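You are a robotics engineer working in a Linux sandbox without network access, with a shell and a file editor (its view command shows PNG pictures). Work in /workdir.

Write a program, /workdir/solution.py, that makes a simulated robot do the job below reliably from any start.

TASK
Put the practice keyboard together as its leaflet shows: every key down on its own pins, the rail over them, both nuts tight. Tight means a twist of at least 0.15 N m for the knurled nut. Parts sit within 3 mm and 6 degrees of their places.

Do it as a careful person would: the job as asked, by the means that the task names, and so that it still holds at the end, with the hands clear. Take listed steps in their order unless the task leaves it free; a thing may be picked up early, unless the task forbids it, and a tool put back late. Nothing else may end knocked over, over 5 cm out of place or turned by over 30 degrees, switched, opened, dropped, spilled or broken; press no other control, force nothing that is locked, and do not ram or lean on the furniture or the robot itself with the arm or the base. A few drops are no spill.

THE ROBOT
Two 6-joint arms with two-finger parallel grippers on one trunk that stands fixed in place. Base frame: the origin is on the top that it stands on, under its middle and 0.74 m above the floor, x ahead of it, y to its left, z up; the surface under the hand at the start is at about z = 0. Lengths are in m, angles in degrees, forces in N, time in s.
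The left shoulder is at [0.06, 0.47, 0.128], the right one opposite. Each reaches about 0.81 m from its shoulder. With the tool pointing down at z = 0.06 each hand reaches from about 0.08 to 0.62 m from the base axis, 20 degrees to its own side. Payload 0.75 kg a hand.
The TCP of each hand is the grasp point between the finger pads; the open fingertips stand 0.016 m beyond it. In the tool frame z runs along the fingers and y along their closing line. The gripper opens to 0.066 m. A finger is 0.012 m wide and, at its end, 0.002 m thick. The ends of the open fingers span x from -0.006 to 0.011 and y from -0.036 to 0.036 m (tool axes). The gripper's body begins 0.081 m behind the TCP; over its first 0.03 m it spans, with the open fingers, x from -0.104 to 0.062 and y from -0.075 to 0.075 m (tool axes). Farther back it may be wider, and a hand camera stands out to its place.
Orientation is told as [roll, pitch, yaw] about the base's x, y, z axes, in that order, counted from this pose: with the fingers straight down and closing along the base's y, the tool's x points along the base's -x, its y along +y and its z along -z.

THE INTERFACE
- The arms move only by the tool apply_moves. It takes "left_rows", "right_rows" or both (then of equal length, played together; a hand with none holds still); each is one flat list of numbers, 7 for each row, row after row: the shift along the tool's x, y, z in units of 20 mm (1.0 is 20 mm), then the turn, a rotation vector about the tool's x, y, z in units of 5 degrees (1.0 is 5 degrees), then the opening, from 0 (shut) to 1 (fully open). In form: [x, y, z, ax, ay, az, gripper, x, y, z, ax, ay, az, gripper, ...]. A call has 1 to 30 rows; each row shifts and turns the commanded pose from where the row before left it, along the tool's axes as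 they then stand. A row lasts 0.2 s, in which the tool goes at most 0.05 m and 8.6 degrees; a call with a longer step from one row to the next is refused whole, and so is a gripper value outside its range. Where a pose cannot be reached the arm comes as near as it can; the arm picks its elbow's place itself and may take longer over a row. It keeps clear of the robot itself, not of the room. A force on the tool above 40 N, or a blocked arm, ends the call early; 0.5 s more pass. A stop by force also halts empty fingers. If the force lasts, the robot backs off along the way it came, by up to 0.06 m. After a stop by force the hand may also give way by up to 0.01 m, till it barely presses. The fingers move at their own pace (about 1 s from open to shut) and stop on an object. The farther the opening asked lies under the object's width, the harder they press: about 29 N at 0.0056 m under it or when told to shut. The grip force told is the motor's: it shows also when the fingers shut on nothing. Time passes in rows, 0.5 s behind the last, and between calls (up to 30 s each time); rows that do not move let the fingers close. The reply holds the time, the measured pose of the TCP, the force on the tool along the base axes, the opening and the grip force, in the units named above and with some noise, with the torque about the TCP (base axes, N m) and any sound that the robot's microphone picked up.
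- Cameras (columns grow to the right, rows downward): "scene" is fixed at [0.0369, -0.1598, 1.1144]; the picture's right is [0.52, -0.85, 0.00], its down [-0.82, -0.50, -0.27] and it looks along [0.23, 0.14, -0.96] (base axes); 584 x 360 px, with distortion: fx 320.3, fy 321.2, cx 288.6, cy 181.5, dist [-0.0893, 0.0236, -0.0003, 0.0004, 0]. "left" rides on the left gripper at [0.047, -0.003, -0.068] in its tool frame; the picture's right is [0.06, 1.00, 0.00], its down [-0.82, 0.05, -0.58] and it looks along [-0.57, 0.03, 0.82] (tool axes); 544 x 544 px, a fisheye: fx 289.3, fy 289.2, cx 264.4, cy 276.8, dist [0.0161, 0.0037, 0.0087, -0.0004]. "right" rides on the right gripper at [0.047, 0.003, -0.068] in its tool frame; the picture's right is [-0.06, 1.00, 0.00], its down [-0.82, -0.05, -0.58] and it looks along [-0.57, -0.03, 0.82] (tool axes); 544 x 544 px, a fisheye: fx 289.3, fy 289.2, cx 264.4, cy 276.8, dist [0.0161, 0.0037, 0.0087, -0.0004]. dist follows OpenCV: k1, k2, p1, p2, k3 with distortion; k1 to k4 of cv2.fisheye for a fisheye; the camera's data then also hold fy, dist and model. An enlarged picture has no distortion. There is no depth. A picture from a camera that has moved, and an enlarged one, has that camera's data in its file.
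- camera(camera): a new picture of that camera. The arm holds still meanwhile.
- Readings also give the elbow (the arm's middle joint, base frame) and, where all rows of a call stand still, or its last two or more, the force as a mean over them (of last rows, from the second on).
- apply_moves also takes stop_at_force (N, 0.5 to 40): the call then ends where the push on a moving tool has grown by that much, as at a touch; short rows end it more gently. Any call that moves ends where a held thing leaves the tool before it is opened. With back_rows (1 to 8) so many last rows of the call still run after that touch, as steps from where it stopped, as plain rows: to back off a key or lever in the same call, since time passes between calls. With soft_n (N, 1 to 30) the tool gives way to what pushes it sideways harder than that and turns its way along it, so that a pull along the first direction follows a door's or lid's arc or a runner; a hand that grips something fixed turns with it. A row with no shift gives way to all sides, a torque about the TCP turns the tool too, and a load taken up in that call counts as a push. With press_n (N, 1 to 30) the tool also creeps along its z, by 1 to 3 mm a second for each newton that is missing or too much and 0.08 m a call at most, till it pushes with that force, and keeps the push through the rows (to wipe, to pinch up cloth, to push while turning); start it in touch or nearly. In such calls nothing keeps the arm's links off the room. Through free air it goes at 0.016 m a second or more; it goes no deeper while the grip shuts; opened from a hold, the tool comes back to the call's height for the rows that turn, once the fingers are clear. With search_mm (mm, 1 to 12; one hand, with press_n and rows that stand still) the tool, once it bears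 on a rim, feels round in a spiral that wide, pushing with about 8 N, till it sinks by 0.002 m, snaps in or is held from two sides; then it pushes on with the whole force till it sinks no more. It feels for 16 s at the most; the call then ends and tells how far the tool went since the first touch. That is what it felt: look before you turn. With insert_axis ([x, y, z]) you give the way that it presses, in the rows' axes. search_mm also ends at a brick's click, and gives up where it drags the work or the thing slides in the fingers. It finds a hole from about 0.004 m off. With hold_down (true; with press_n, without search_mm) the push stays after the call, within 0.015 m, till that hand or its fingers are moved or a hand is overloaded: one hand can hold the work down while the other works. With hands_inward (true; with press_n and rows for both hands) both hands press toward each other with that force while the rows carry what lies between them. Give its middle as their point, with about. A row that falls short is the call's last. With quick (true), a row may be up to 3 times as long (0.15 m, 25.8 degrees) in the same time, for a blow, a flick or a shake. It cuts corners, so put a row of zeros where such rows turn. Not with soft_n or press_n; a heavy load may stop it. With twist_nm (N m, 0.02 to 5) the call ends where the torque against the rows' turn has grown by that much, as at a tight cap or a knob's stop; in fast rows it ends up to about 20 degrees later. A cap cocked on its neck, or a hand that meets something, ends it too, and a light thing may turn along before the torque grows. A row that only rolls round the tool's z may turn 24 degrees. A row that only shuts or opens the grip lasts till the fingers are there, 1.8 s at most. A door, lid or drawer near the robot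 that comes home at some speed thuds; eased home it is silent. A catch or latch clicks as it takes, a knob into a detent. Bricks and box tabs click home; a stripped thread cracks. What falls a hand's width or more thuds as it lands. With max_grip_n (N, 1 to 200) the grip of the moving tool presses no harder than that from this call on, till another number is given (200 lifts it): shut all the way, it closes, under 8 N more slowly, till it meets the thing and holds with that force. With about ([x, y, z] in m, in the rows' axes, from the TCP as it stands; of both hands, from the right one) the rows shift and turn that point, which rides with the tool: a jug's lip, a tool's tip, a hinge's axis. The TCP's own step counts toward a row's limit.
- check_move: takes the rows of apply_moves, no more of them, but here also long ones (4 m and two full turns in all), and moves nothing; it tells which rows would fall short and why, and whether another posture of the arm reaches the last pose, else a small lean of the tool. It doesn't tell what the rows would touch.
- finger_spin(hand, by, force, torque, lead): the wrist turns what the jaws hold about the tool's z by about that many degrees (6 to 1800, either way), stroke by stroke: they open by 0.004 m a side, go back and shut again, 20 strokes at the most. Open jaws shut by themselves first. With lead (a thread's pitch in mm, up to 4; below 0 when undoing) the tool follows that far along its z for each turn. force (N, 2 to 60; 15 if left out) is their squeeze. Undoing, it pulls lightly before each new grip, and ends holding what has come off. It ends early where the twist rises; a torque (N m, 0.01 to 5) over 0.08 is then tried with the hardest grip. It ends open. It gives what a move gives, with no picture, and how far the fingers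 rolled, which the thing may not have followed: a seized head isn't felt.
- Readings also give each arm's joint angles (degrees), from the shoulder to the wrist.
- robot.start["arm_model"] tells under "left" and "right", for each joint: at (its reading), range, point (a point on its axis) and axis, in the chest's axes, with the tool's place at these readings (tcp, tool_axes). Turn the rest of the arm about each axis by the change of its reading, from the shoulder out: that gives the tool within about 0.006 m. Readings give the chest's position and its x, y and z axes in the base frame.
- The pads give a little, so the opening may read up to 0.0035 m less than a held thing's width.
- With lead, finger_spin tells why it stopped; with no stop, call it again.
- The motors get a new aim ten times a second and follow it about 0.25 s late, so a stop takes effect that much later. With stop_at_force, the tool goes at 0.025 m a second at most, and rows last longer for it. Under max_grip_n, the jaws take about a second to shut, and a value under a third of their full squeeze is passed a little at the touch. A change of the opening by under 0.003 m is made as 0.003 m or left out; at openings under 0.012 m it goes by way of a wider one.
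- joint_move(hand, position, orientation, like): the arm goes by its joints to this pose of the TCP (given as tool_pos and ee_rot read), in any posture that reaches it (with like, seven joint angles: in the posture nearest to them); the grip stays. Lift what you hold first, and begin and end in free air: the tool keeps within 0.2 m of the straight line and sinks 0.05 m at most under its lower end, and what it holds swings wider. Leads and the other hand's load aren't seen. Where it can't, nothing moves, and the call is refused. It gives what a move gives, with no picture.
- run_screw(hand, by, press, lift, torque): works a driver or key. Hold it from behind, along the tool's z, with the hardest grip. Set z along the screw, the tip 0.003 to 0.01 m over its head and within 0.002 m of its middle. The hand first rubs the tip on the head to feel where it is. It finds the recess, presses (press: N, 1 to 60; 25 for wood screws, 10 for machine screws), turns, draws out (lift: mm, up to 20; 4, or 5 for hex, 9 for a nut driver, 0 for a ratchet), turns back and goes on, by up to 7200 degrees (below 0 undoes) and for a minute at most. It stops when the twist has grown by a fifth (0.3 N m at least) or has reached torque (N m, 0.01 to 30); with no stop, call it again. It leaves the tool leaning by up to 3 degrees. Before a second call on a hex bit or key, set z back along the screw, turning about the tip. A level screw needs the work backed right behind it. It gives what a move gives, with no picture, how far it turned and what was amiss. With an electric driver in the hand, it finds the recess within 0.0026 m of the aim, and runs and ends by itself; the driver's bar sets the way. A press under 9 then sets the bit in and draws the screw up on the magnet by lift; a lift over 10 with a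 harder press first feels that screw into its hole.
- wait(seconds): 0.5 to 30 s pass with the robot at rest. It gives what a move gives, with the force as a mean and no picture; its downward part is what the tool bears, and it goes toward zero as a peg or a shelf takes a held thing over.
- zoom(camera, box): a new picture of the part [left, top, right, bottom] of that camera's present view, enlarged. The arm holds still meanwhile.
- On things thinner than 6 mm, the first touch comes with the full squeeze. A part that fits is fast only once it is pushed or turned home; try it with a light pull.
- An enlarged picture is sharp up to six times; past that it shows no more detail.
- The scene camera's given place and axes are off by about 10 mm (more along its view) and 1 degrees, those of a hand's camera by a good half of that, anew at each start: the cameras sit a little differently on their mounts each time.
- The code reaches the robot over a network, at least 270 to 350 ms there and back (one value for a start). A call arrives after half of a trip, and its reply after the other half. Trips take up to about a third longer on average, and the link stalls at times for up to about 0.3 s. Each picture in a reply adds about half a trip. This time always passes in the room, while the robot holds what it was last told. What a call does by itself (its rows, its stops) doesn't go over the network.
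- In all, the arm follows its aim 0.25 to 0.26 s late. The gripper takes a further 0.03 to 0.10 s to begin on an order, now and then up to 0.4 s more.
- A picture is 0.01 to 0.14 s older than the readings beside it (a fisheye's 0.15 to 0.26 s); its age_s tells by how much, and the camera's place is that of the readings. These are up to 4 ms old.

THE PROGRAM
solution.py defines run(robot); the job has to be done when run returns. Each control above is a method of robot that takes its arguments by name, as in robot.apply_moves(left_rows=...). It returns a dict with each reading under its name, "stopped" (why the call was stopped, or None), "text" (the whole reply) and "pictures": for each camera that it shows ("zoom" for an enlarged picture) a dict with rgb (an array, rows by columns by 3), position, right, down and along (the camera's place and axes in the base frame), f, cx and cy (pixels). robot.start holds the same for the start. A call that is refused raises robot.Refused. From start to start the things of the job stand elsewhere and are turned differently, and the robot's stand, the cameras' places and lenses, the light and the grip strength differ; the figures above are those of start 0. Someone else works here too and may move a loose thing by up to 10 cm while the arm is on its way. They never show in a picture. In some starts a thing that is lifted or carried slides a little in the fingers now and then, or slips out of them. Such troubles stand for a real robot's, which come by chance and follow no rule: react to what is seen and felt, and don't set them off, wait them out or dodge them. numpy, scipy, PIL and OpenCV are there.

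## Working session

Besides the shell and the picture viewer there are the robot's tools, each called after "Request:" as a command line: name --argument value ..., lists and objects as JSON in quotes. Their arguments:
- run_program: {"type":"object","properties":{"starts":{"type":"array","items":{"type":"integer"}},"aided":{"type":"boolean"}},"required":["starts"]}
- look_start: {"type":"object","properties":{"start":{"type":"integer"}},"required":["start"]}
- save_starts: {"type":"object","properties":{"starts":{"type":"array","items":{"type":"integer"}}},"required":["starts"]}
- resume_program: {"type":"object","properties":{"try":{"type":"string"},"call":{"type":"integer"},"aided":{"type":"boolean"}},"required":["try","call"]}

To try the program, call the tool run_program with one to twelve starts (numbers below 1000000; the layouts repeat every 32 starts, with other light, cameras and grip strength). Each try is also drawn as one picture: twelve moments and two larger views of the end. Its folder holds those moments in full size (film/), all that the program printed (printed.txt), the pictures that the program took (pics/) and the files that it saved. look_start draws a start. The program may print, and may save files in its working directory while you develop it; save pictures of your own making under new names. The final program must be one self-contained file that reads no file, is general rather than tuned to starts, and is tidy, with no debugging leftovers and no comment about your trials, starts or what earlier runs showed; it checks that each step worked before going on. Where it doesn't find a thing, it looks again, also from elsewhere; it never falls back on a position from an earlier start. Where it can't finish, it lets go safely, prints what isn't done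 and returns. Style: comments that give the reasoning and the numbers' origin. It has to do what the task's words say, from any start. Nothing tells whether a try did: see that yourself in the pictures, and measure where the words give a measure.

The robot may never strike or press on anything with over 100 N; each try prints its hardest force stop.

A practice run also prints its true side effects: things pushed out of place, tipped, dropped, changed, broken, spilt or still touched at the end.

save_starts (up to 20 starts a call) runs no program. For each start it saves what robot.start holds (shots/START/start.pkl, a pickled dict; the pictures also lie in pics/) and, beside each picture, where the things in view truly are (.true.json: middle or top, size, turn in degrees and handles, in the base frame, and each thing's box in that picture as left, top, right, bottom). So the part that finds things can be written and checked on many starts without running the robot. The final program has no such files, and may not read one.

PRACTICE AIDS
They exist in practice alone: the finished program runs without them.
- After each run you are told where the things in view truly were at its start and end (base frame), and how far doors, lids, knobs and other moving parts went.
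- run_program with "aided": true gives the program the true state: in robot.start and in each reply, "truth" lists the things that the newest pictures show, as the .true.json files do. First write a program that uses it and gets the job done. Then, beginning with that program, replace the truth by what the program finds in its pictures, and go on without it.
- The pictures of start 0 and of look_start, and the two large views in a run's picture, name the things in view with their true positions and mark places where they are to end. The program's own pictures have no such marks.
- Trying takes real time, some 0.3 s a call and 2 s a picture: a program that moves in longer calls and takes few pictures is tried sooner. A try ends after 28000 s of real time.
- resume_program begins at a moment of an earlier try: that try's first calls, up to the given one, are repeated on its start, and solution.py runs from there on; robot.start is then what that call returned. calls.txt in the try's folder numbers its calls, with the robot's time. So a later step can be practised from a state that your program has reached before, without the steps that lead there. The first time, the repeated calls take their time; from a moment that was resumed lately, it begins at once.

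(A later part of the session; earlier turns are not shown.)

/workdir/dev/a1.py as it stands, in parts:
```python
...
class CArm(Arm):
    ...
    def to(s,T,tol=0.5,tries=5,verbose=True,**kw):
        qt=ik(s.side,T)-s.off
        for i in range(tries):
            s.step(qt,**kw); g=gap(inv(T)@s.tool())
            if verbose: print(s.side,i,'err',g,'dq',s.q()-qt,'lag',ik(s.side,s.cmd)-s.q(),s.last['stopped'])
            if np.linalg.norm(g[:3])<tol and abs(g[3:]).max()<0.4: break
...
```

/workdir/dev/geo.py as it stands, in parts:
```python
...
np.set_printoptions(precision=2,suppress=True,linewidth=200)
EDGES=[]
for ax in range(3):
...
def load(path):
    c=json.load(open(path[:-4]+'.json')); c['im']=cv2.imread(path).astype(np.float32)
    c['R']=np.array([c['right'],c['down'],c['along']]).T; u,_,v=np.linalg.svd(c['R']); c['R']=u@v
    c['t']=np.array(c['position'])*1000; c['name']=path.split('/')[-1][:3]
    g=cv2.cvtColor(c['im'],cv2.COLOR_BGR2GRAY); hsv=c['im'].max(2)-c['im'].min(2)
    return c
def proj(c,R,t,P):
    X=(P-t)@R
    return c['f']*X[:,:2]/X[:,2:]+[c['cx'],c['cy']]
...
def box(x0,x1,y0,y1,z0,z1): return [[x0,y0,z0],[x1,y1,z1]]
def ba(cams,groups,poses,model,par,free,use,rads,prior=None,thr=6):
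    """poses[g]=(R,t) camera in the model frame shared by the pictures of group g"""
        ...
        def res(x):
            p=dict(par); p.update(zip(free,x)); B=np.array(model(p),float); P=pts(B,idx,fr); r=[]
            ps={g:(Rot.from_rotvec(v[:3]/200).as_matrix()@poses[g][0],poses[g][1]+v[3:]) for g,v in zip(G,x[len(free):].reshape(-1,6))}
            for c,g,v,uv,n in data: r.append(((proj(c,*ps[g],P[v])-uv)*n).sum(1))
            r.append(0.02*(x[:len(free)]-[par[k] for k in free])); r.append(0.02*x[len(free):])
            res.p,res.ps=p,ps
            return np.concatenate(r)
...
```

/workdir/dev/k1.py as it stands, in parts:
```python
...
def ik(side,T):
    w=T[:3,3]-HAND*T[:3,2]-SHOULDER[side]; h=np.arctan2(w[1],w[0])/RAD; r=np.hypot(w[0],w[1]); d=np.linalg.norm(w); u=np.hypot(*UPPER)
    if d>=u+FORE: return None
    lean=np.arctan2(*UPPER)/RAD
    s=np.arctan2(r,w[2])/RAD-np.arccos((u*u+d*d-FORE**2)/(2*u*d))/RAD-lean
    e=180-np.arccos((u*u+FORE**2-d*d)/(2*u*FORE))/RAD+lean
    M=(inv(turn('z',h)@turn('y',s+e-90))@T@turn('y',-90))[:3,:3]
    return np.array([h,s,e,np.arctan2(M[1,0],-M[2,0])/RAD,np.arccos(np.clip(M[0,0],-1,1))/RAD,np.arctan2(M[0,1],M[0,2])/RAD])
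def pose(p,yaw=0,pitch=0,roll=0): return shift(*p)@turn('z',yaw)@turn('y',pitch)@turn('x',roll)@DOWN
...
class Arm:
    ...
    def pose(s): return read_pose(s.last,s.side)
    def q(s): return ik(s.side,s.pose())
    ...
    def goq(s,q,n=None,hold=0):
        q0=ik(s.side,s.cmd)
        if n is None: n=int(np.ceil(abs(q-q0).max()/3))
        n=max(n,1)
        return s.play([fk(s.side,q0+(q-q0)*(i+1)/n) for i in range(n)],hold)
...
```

```bash
cd /workdir; grep err runs/007_start0/printed.txt | head -12; python3 -c "
import pickle,cv2,numpy as np
log=pickle.load(open('runs/007_start0/log.pkl','rb'))[0]
print([(i,l['tag']) for i,l in enumerate(log)])
def m(idx,out,cols):
    ims=[log[i]['pic']['rgb'][...,::-1].copy() for i in idx]
    for im,i in zip(ims,idx): cv2.putText(im,str(i)+log[i]['tag'],(3,14),0,0.5,(0,255,255),1)
    cv2.imwrite(out,np.vstack([np.hstack(ims[i:i+cols]) for i in range(0,len(ims),cols)]))
n=len(log)
m([1,2,3,9,10,31,33,34,35],'pics/a.png',3)
m([36,38,39,41,42,44,45,46,48],'pics/b.png',3)
"
```

```text
right 0 err [-0.61  0.8  -3.31 -0.32 -0.16  0.31] dq [-0.04 -0.35 -0.23  0.11  0.23  0.21] lag [ 0.17  0.31  0.71  0.33 -0.68 -0.09] None
right 1 err [-2.49 -1.36  0.7   0.44 -0.74 -0.44] dq [ 0.03  0.08  0.04 -0.99 -0.29  0.09] lag [ 0.1   0.23  0.67 -0.03 -0.39 -0.18] None
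right 2 err [ 1.23 -0.91  1.35  0.2   0.18 -0.07] dq [ 0.05  0.04  0.24  0.   -0.01 -0.02] lag [ 0.08 -0.82  0.47  0.33  0.17 -0.07] None
right 3 err [ 0.73  0.41 -0.67  0.09  0.2  -0.09] dq [ 0.08  0.02 -0.18  0.1   0.35 -0.06] lag [-0.06 -0.8  -0.23  0.23 -0.19 -0.03] None
right 4 err [ 0.9  -0.24  0.82 -0.01 -0.01 -0.06] dq [ 0.08 -0.05  0.26 -0.   -0.22  0.02] lag [-0.06 -0.72  0.41  0.33 -0.18 -0.11] None
right 0 err [-0.6   1.22 -2.24 -0.26 -0.16  0.08] dq [ 0.02 -0.21 -0.2   0.07  0.11  0.06] lag [-0.01  0.45  0.61  0.26 -0.29 -0.15] None
right 1 err [-0.02 -0.18  0.86 -0.04  0.11  0.09] dq [-0.08  0.1   0.05  0.14 -0.11 -0.07] lag [ 0.1   0.34  0.56  0.19 -0.18 -0.02] None
right 2 err [ 0.18 -1.29  1.24  0.35  0.09 -0.11] dq [-0.02  0.15  0.06 -0.21  0.11 -0.01] lag [ 0.15 -0.93  0.54  0.17  0.06 -0.08] None
right 3 err [ 0.35 -0.86  0.92  0.26  0.2  -0.02] dq [-0.04  0.15 -0.01 -0.03  0.19 -0.04] lag [ 0.16 -0.92 -0.22  0.36 -0.37 -0.05] None
right 4 err [ 0.14 -0.57  0.51  0.15  0.11 -0.01] dq [-0.03  0.08  0.   -0.03  0.11 -0.03] lag [ 0.16 -0.85 -0.23  0.36 -0.29 -0.06] None
right 0 err [ 0.8   0.47  2.   -0.06  0.34 -0.33] dq [-0.02  0.23  0.11  0.32 -0.15 -0.47] lag [ 0.15 -1.01 -0.33 -0.15  0.21  0.38] None
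right 1 err [ 0.65  0.27 -0.76 -0.06  0.1   0.26] dq [ 0.04 -0.08 -0.04  0.12  0.15  0.25] lag [ 0.09 -0.93 -0.29  0.05  0.06 -0.16] None
[(0, 'blue'), (1, 'blue'), (2, 'blue'), (3, 'blue'), (4, 'blue'), (5, 'blue'), (6, 'blue'), (7, 'blue'), (8, 'sharp'), (9, 'sharp'), (10, 'sharp'), (11, 'sharp'), (12, 'sharp'), (13, 'sharp'), (14, 'sharp'), (15, 'sharp'), (16, 'red'), (17, 'purple'), (18, 'green'), (19, 'teal'), (20, 'teal'), (21, 'teal'), (22, 'teal'), (23, 'teal'), (24, 'teal'), (25, 'teal'), (26, 'teal'), (27, 'pink'), (28, 'yellow'), (29, 'orange'), (30, 'rail'), (31, 'rail'), (32, 'rail'), (33, 'nut'), (34, 'nut'), (35, 'hover'), (36, 'low'), (37, 'down'), (38, 'shut'), (39, 'up'), (40, 'bed'), (41, 'bed'), (42, 'bed15'), (43, 'under'), (44, 'under'), (45, 'under'), (46, 'under'), (47, 'under'), (48, 'under')]
```

View /workdir/pics/a.png

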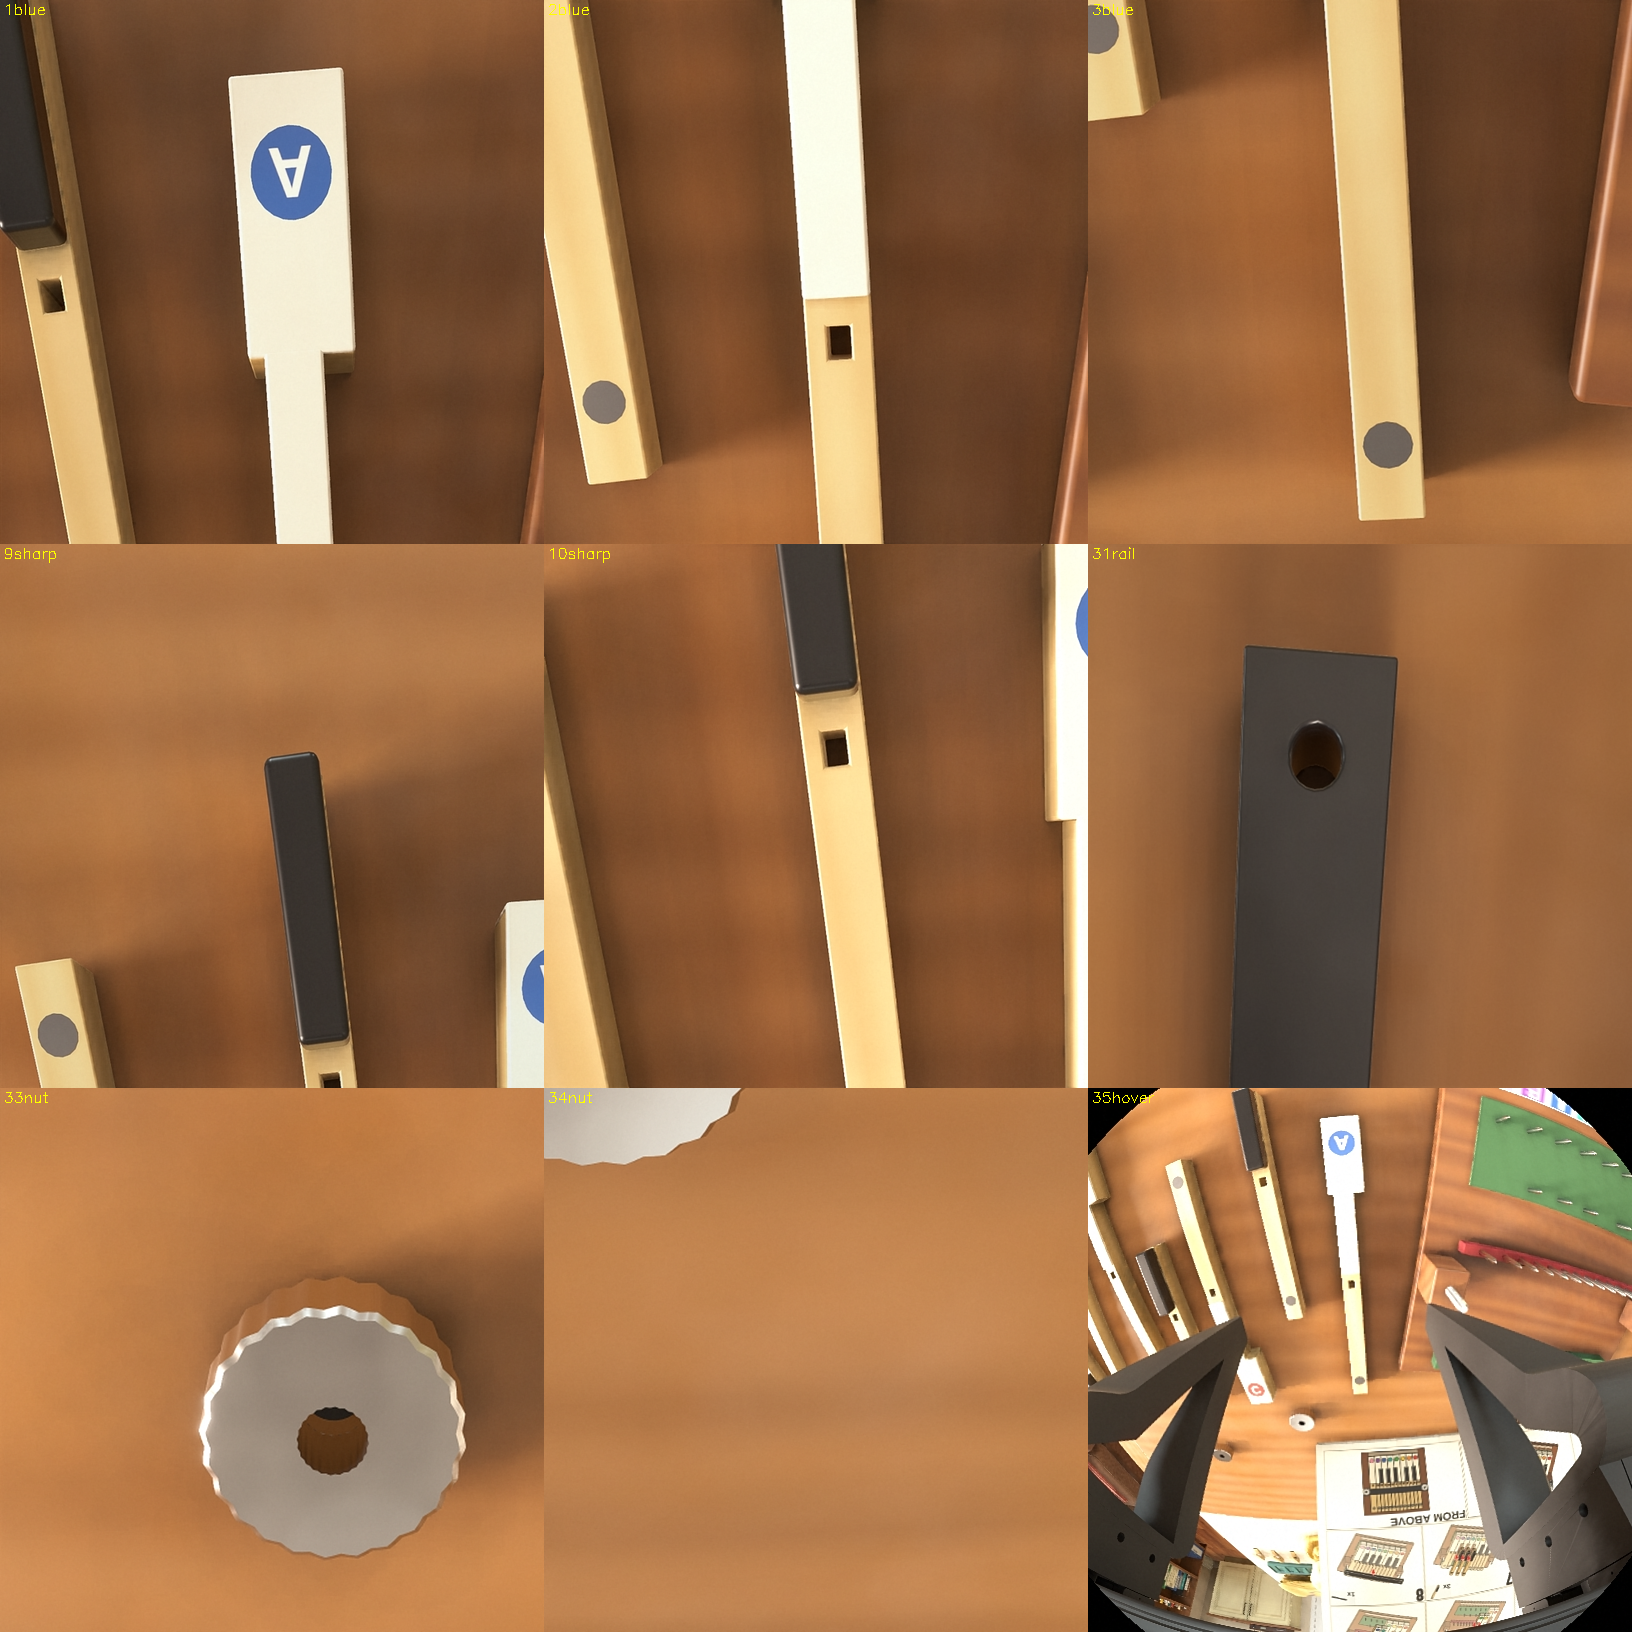

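View /workdir/pics/b.png

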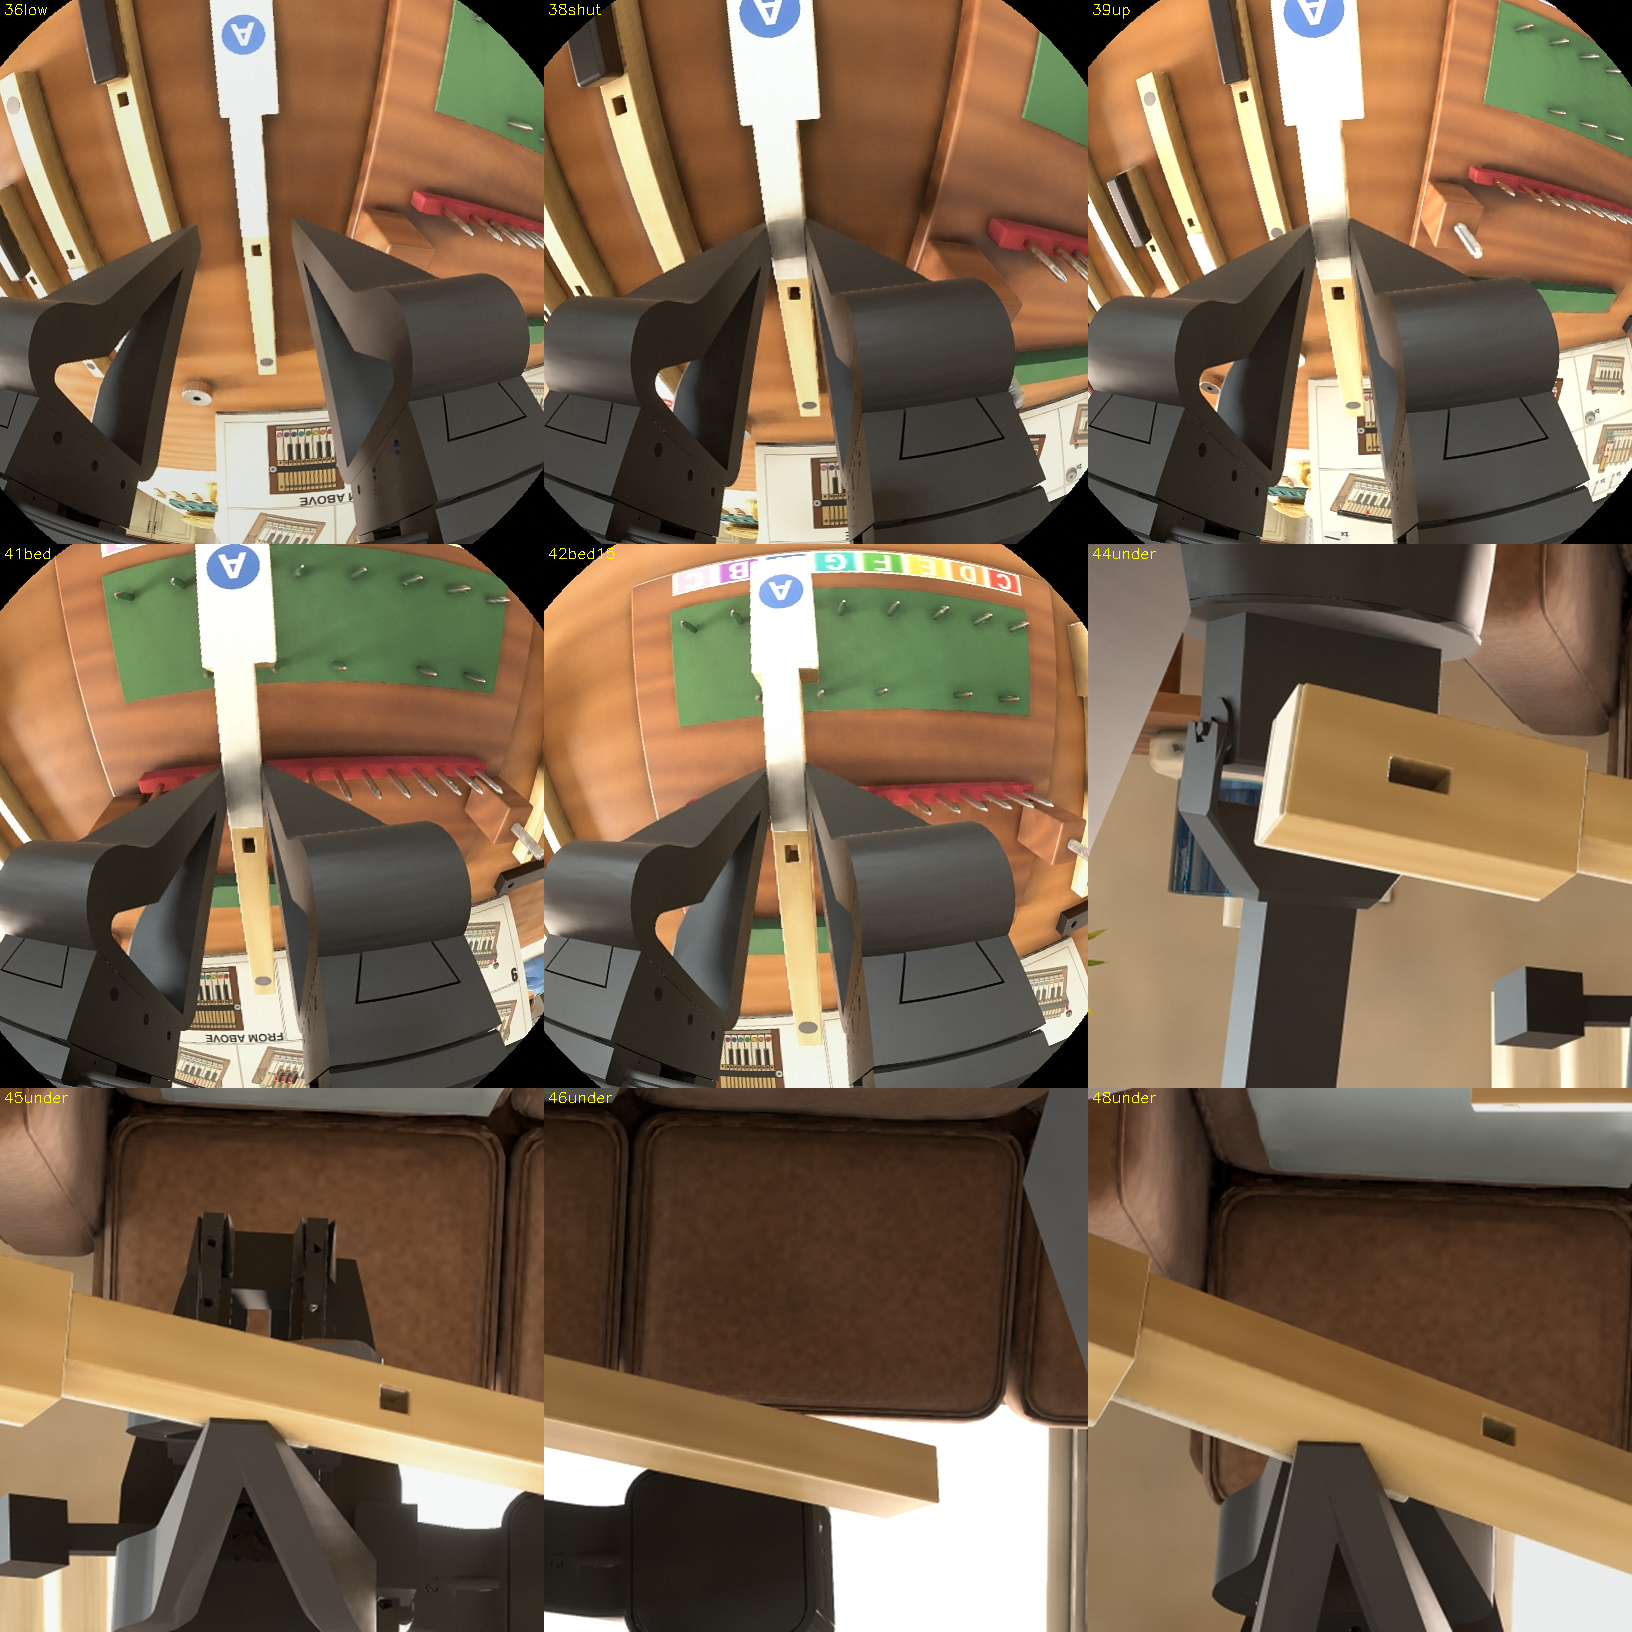

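```bash
cd /workdir; cat > dev/ba4.py <<'EOF'
import sys,pickle; sys.path.insert(0,'dev')
from geo import *
import geo
log=pickle.load(open('runs/007_start0/log.pkl','rb'))[0]
TH=dict(blue=(320,-193,-90),sharp=(268,-243,-87),red=(324,-293,94),purple=(280,-387,-84),green=(299,-454,-93),teal=(333,150,-87),pink=(292,255,-82),yellow=(308,327,-101),orange=(320,385,-90),rail=(475,265,-90))
slot=dict(red=(0,0),orange=(1,2),yellow=(2,4),green=(3,5),teal=(4,7),blue=(5,9),purple=(6,11),pink=(7,12))
out=[]
for name in list(slot)+['sharp','rail']:
    x,y,yaw=TH[name]; Rb=Rot.from_euler('z',yaw,degrees=True).as_matrix(); tb=np.array([x,y,0.])
    cams=[];groups=[];poses={}
    for l in log:
        if l['tag']!=name: continue
        p=l['pic']; c=dict(im=p['rgb'][...,::-1].astype(np.float32),f=p['f'],cx=p['cx'],cy=p['cy']); g=tuple(l['cam'][:3,3].round(1))
        cams.append(c); groups.append(g); poses[g]=(Rb.T@l['cam'][:3,:3],Rb.T@(l['cam'][:3,3]-tb))
    if name in slot:
        w,t=slot[name]; tx=(-94+164.5/12*(t+.5))-(-82.25+23.5*w) if t<12 else 0
        par=dict(hw=11,hy=-57,t0=tx-6 if t<12 else -11,t1=tx+6 if t<12 else 11,iy=-3,h0=tx-2.3,h1=tx+2.3,hy0=2,hy1=8)
        model=lambda p:[box(-p['hw'],p['hw'],-105.5,p['hy'],0,18),box(p['t0'],p['t1'],p['hy'],p['iy'],0,18),box(p['t0'],p['t1'],p['iy'],105.5,0,18),box(p['h0'],p['h1'],p['hy0'],p['hy1'],17.9,18.01)]
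    elif name=='sharp':
        par=dict(w=6,cw=5.5,c0=-80,c1=-29,h0=-2.3,h1=2.3,hy0=-23.5,hy1=-17.5)
        model=lambda p:[box(-p['w'],p['w'],-80,80,0,18),box(-p['cw'],p['cw'],p['c0'],p['c1'],18,28),box(p['h0'],p['h1'],p['hy0'],p['hy1'],17.9,18.01)]
    else:
        par=dict(w=11); model=lambda p:[box(-120,120,-p['w'],p['w'],0,12)]
    use=lambda i,a,b:a[2]==1 and b[2]==1
    _,poses=ba(cams,groups,poses,model,par,[],use,[4,2],prior=None) if 0 else (par,poses)
    # rectify the first view at the top face
    c=cams[0] if name!='rail' else cams[2]; R,t=poses[groups[0]]; z=12 if name=='rail' else 18
    a,b=np.meshgrid(np.arange(-125,125,1/6),np.arange(-16,16,1/6))
    P=np.c_[b.ravel(),a.ravel(),0*a.ravel()+z] if name!='rail' else np.c_[a.ravel(),b.ravel(),0*a.ravel()+z]
    uv=proj(c,R,t,P).astype(np.float32); im=cv2.remap(c['im'],uv[:,0].reshape(a.shape),uv[:,1].reshape(a.shape),cv2.INTER_CUBIC).clip(0,255).astype(np.uint8)
    for k in range(-120,121,10): cv2.line(im,((k+125)*6,0),((k+125)*6,6 if k else 14),(255,255,0))
    out.append(im)
    import io,contextlib
    with contextlib.redirect_stdout(io.StringIO()):
        _,poses=ba(cams,groups,poses,model,par,[],use,[4,2])
        par,poses=ba(cams,groups,poses,model,par,list(par),use,[2,1,0.6,0.4])
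    print(name,{k:round(float(v),2) for k,v in par.items()}, round(tx,2))
cv2.imwrite('pics/a.png',np.vstack(out))
EOF
sed -i 's/r.append(0.02\*x\[len(free):\])/r.append(PW*x[len(free):])/; s/^EDGES=\[\]/PW=0.3\nEDGES=[]/' dev/geo.py; python3 dev/ba4.py
```

```text
red {'hw': 10.63, 'hy': -54.81, 't0': -10.6, 't1': 1.84, 'iy': -2.84, 'h0': -7.16, 'h1': -2.63, 'hy0': 2.65, 'hy1': 8.0} -4.9
orange {'hw': 10.92, 'hy': -51.92, 't0': -6.26, 't1': 6.23, 'iy': 0.38, 'h0': -3.64, 'h1': 1.7, 'hy0': 5.8, 'hy1': 7.07} -0.98
yellow {'hw': 10.88, 'hy': -52.14, 't0': -1.73, 't1': 10.79, 'iy': 0.41, 'h0': 0.99, 'h1': 4.9, 'hy0': 5.89, 'hy1': 8.0} 2.94
green {'hw': 9.15, 'hy': -57.26, 't0': -12.59, 't1': -0.75, 'iy': -3.24, 'h0': -9.02, 'h1': -4.84, 'hy0': 1.95, 'hy1': 6.97} -6.85
teal {'hw': 10.48, 'hy': -59.82, 't0': -7.4, 't1': 4.17, 'iy': -9.29, 'h0': -3.68, 'h1': 0.41, 'hy0': -4.43, 'hy1': 0.72} -2.94
blue {'hw': 11.03, 'hy': -56.88, 't0': -4.45, 't1': 7.78, 'iy': -2.99, 'h0': -0.51, 'h1': 3.66, 'hy0': 1.67, 'hy1': 7.73} 0.98
purple {'hw': 10.91, 'hy': -56.77, 't0': -4.44, 't1': 7.63, 'iy': -10.01, 'h0': 2.41, 'h1': 7.58, 'hy0': 1.09, 'hy1': 8.11} 4.9
pink {'hw': 11.0, 'hy': -57.37, 't0': -10.98, 't1': 11.01, 'iy': -2.51, 'h0': -2.3, 'h1': 2.3, 'hy0': 2.9, 'hy1': 8.0} 0
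sharp {'w': 5.6, 'cw': 4.99, 'c0': -70.72, 'c1': -41.99, 'h0': 0.4, 'h1': 4.54, 'hy0': -24.92, 'hy1': -18.62} 0
rail {'w': 10.87} 0
```

View /workdir/pics/a.png

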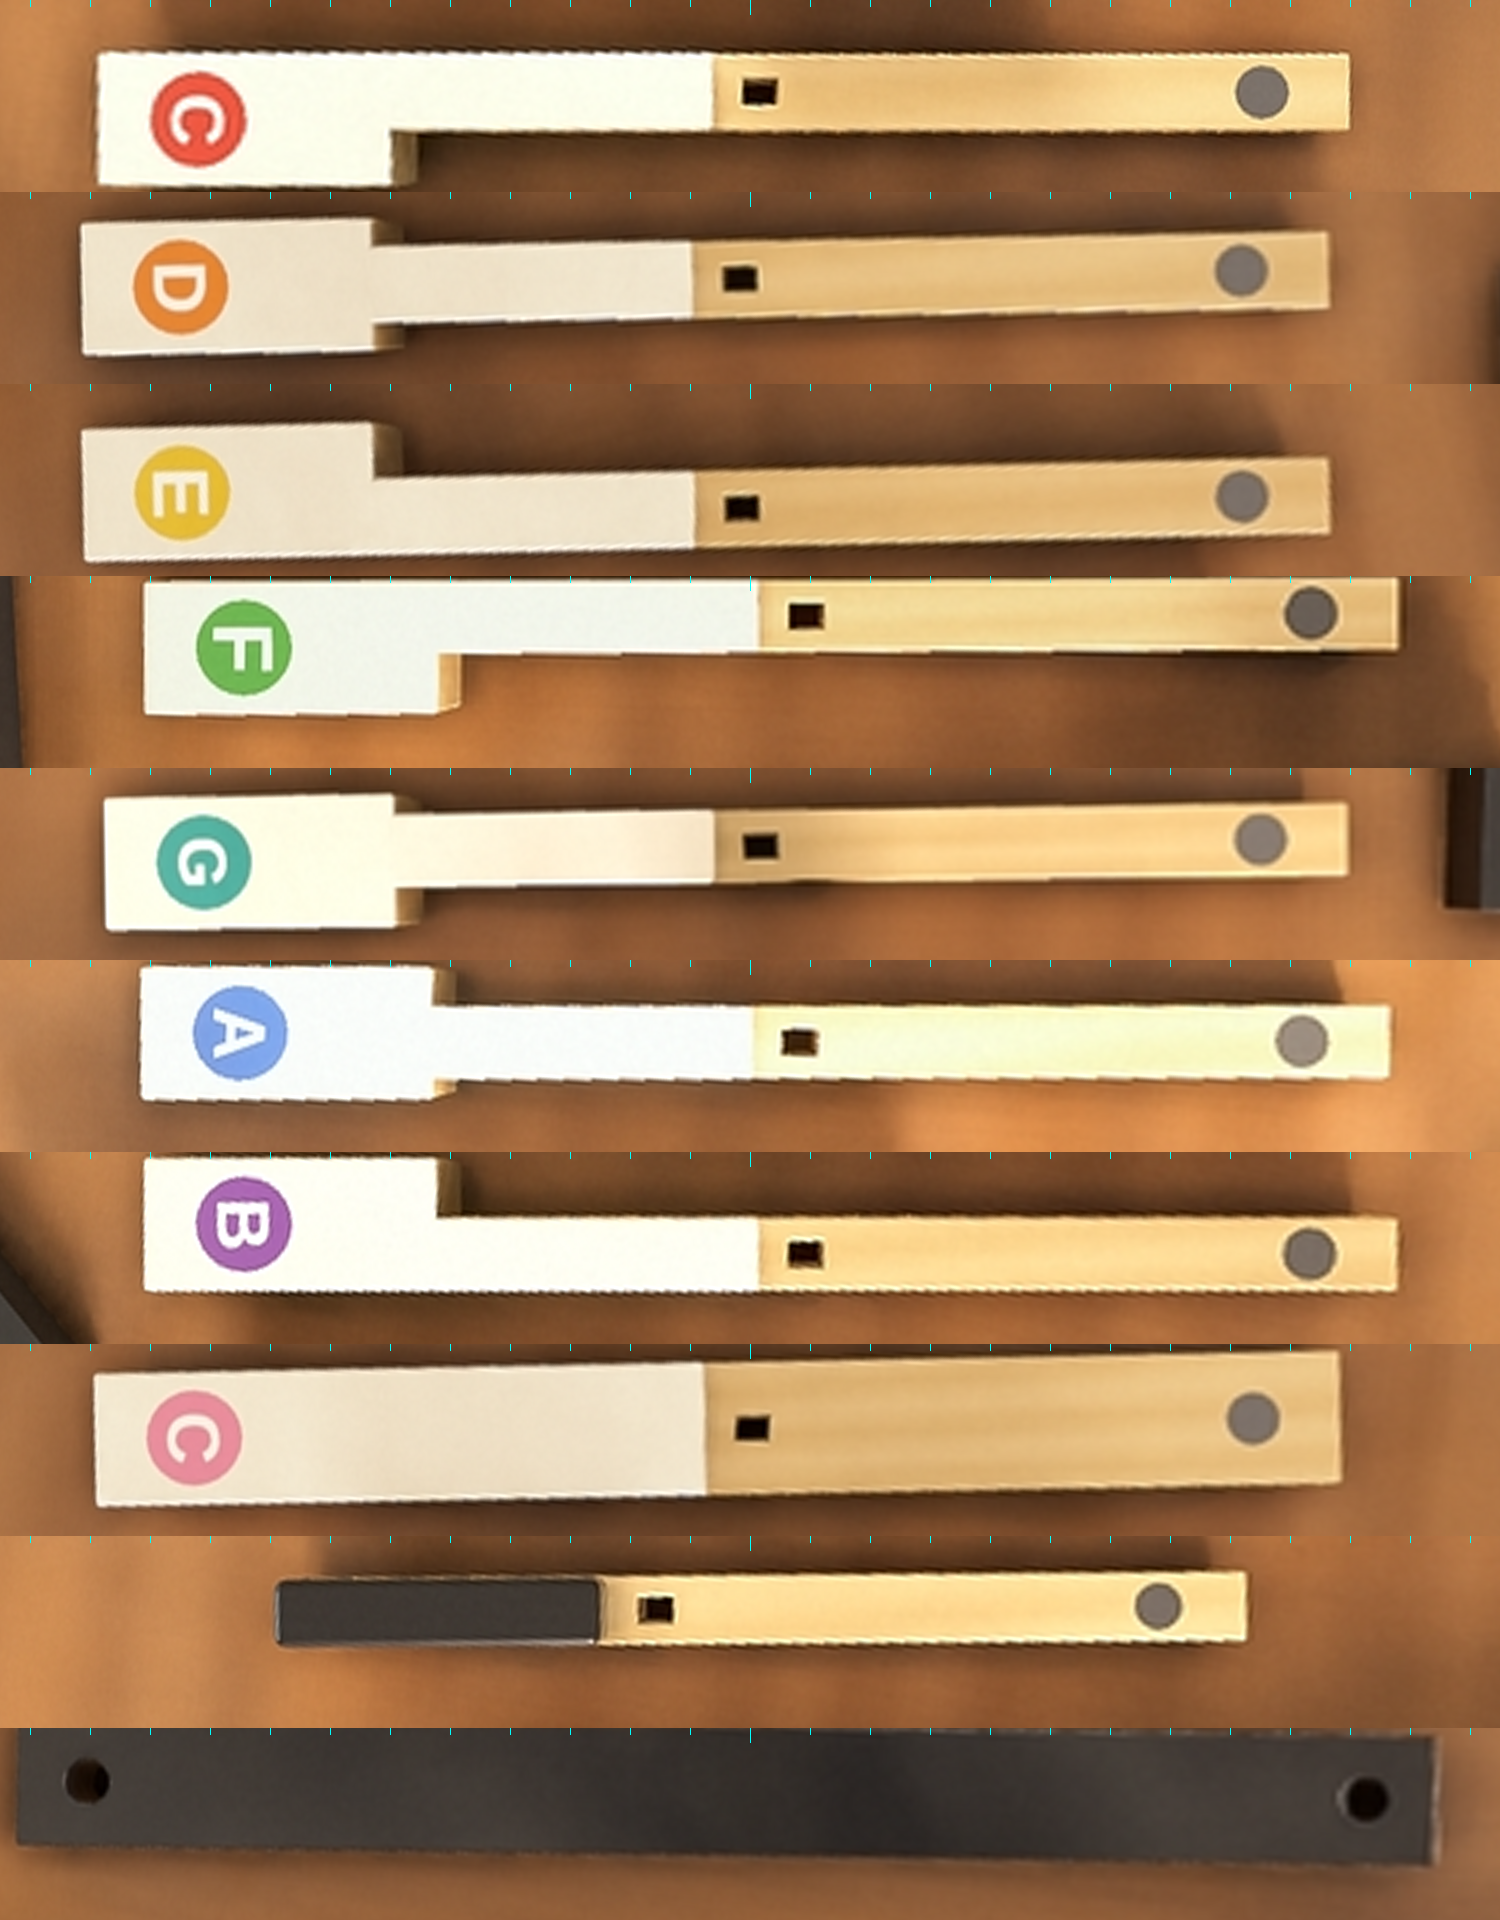

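```bash
cd /workdir; dev/mk.sh <<'EOF'
def run(robot):
    R=CArm(robot,'right',[0]*6,[0]*6); L=CArm(robot,'left',[0]*6,[0]*6)
    L.to(pose([250,450,250]),tries=1,verbose=False)
    out=[]
    for a,p in ((R,[310,-20,110]),(R,[300,-330,110]),(L,[310,20,110])):
        if a is L: R.to(pose([250,-450,250]),tries=1,verbose=False)
        a.to(pose(p),tries=1,verbose=False)
        q0=ik(a.side,a.cmd); d=np.array([0.06,0.2,0.2,0.15,0.15,0.15]); seq=[]
        k=0
        for s in [1]*16+[-1]*24+[1]*16:
            k+=s; a.goq(q0+d*k,n=1); seq.append((ik(a.side,a.cmd),a.q(),a.last['t']))
        for i in range(5):
            a.last=robot.wait(seconds=2); seq.append((ik(a.side,a.cmd),a.q(),a.last['t']))
        for s in [4]*3+[-4]*5+[4]*4:
            k+=s; a.goq(q0+d*k,n=1); seq.append((ik(a.side,a.cmd),a.q(),a.last['t']))
        out.append(seq)
    pickle.dump(out,open('log.pkl','wb'))
EOF
python3 -c "import matplotlib; print(matplotlib.__version__)"
```

```text
Traceback (most recent call last):
  File "<string>", line 1, in <module>
    import matplotlib; print(matplotlib.__version__)
    ^^^^^^^^^^^^^^^^^
ModuleNotFoundError: No module named 'matplotlib'
```

Request:
run_program --starts '[3]'

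```text
start 3: the program ran to its end; ended at 280 s after 224 calls; force stops 0; side effects: none; picture: runs/008_start3/film.png
truly, at the start (base frame, m): key bed middle [0.325, -0.03, 0.038], turned -91.0 degrees; red dot key middle [0.303, -0.285, 0.009], turned -86.0 degrees; sharp key middle [0.345, 0.192, 0.014], turned -90.0 degrees; orange dot key middle [0.313, 0.428, 0.009], turned -79.0 degrees; sharp key middle [0.345, -0.242, 0.014], turned -90.0 degrees; yellow dot key middle [0.286, 0.287, 0.009], turned -90.0 degrees; green dot key middle [0.335, -0.44, 0.009], turned -85.0 degrees; sharp key middle [0.36, -0.489, 0.014], turned -91.0 degrees; teal dot key middle [0.341, 0.15, 0.009], turned -94.0 degrees; sharp key middle [0.311, 0.346, 0.014], turned -84.0 degrees; blue dot key middle [0.328, -0.189, 0.009], turned -88.0 degrees; sharp key middle [0.378, -0.34, 0.014], turned 86.0 degrees; purple dot key middle [0.308, -0.383, 0.009], turned -93.0 degrees; pink dot key middle [0.321, 0.231, 0.009], turned -92.0 degrees; key stop rail middle [0.502, 0.352, 0.006], turned -80.0 degrees; knurled nut middle [0.59, -0.284, 0.007], turned 59.0 degrees
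truly, at the end (base frame, m): key bed middle [0.325, -0.03, 0.038], turned -91.0 degrees; red dot key middle [0.303, -0.285, 0.009], turned -86.0 degrees; sharp key middle [0.345, 0.192, 0.014], turned -90.0 degrees; orange dot key middle [0.313, 0.428, 0.009], turned -79.0 degrees; sharp key middle [0.345, -0.242, 0.014], turned -90.0 degrees; yellow dot key middle [0.286, 0.287, 0.009], turned -90.0 degrees; green dot key middle [0.335, -0.44, 0.009], turned -85.0 degrees; sharp key middle [0.36, -0.489, 0.014], turned -91.0 degrees; teal dot key middle [0.341, 0.15, 0.009], turned -94.0 degrees; sharp key middle [0.311, 0.346, 0.014], turned -84.0 degrees; blue dot key middle [0.328, -0.189, 0.009], turned -88.0 degrees; sharp key middle [0.378, -0.34, 0.014], turned 86.0 degrees; purple dot key middle [0.308, -0.383, 0.009], turned -93.0 degrees; pink dot key middle [0.321, 0.231, 0.009], turned -92.0 degrees; key stop rail middle [0.502, 0.352, 0.006], turned -80.0 degrees; knurled nut middle [0.59, -0.284, 0.007], turned 59.0 degrees
```

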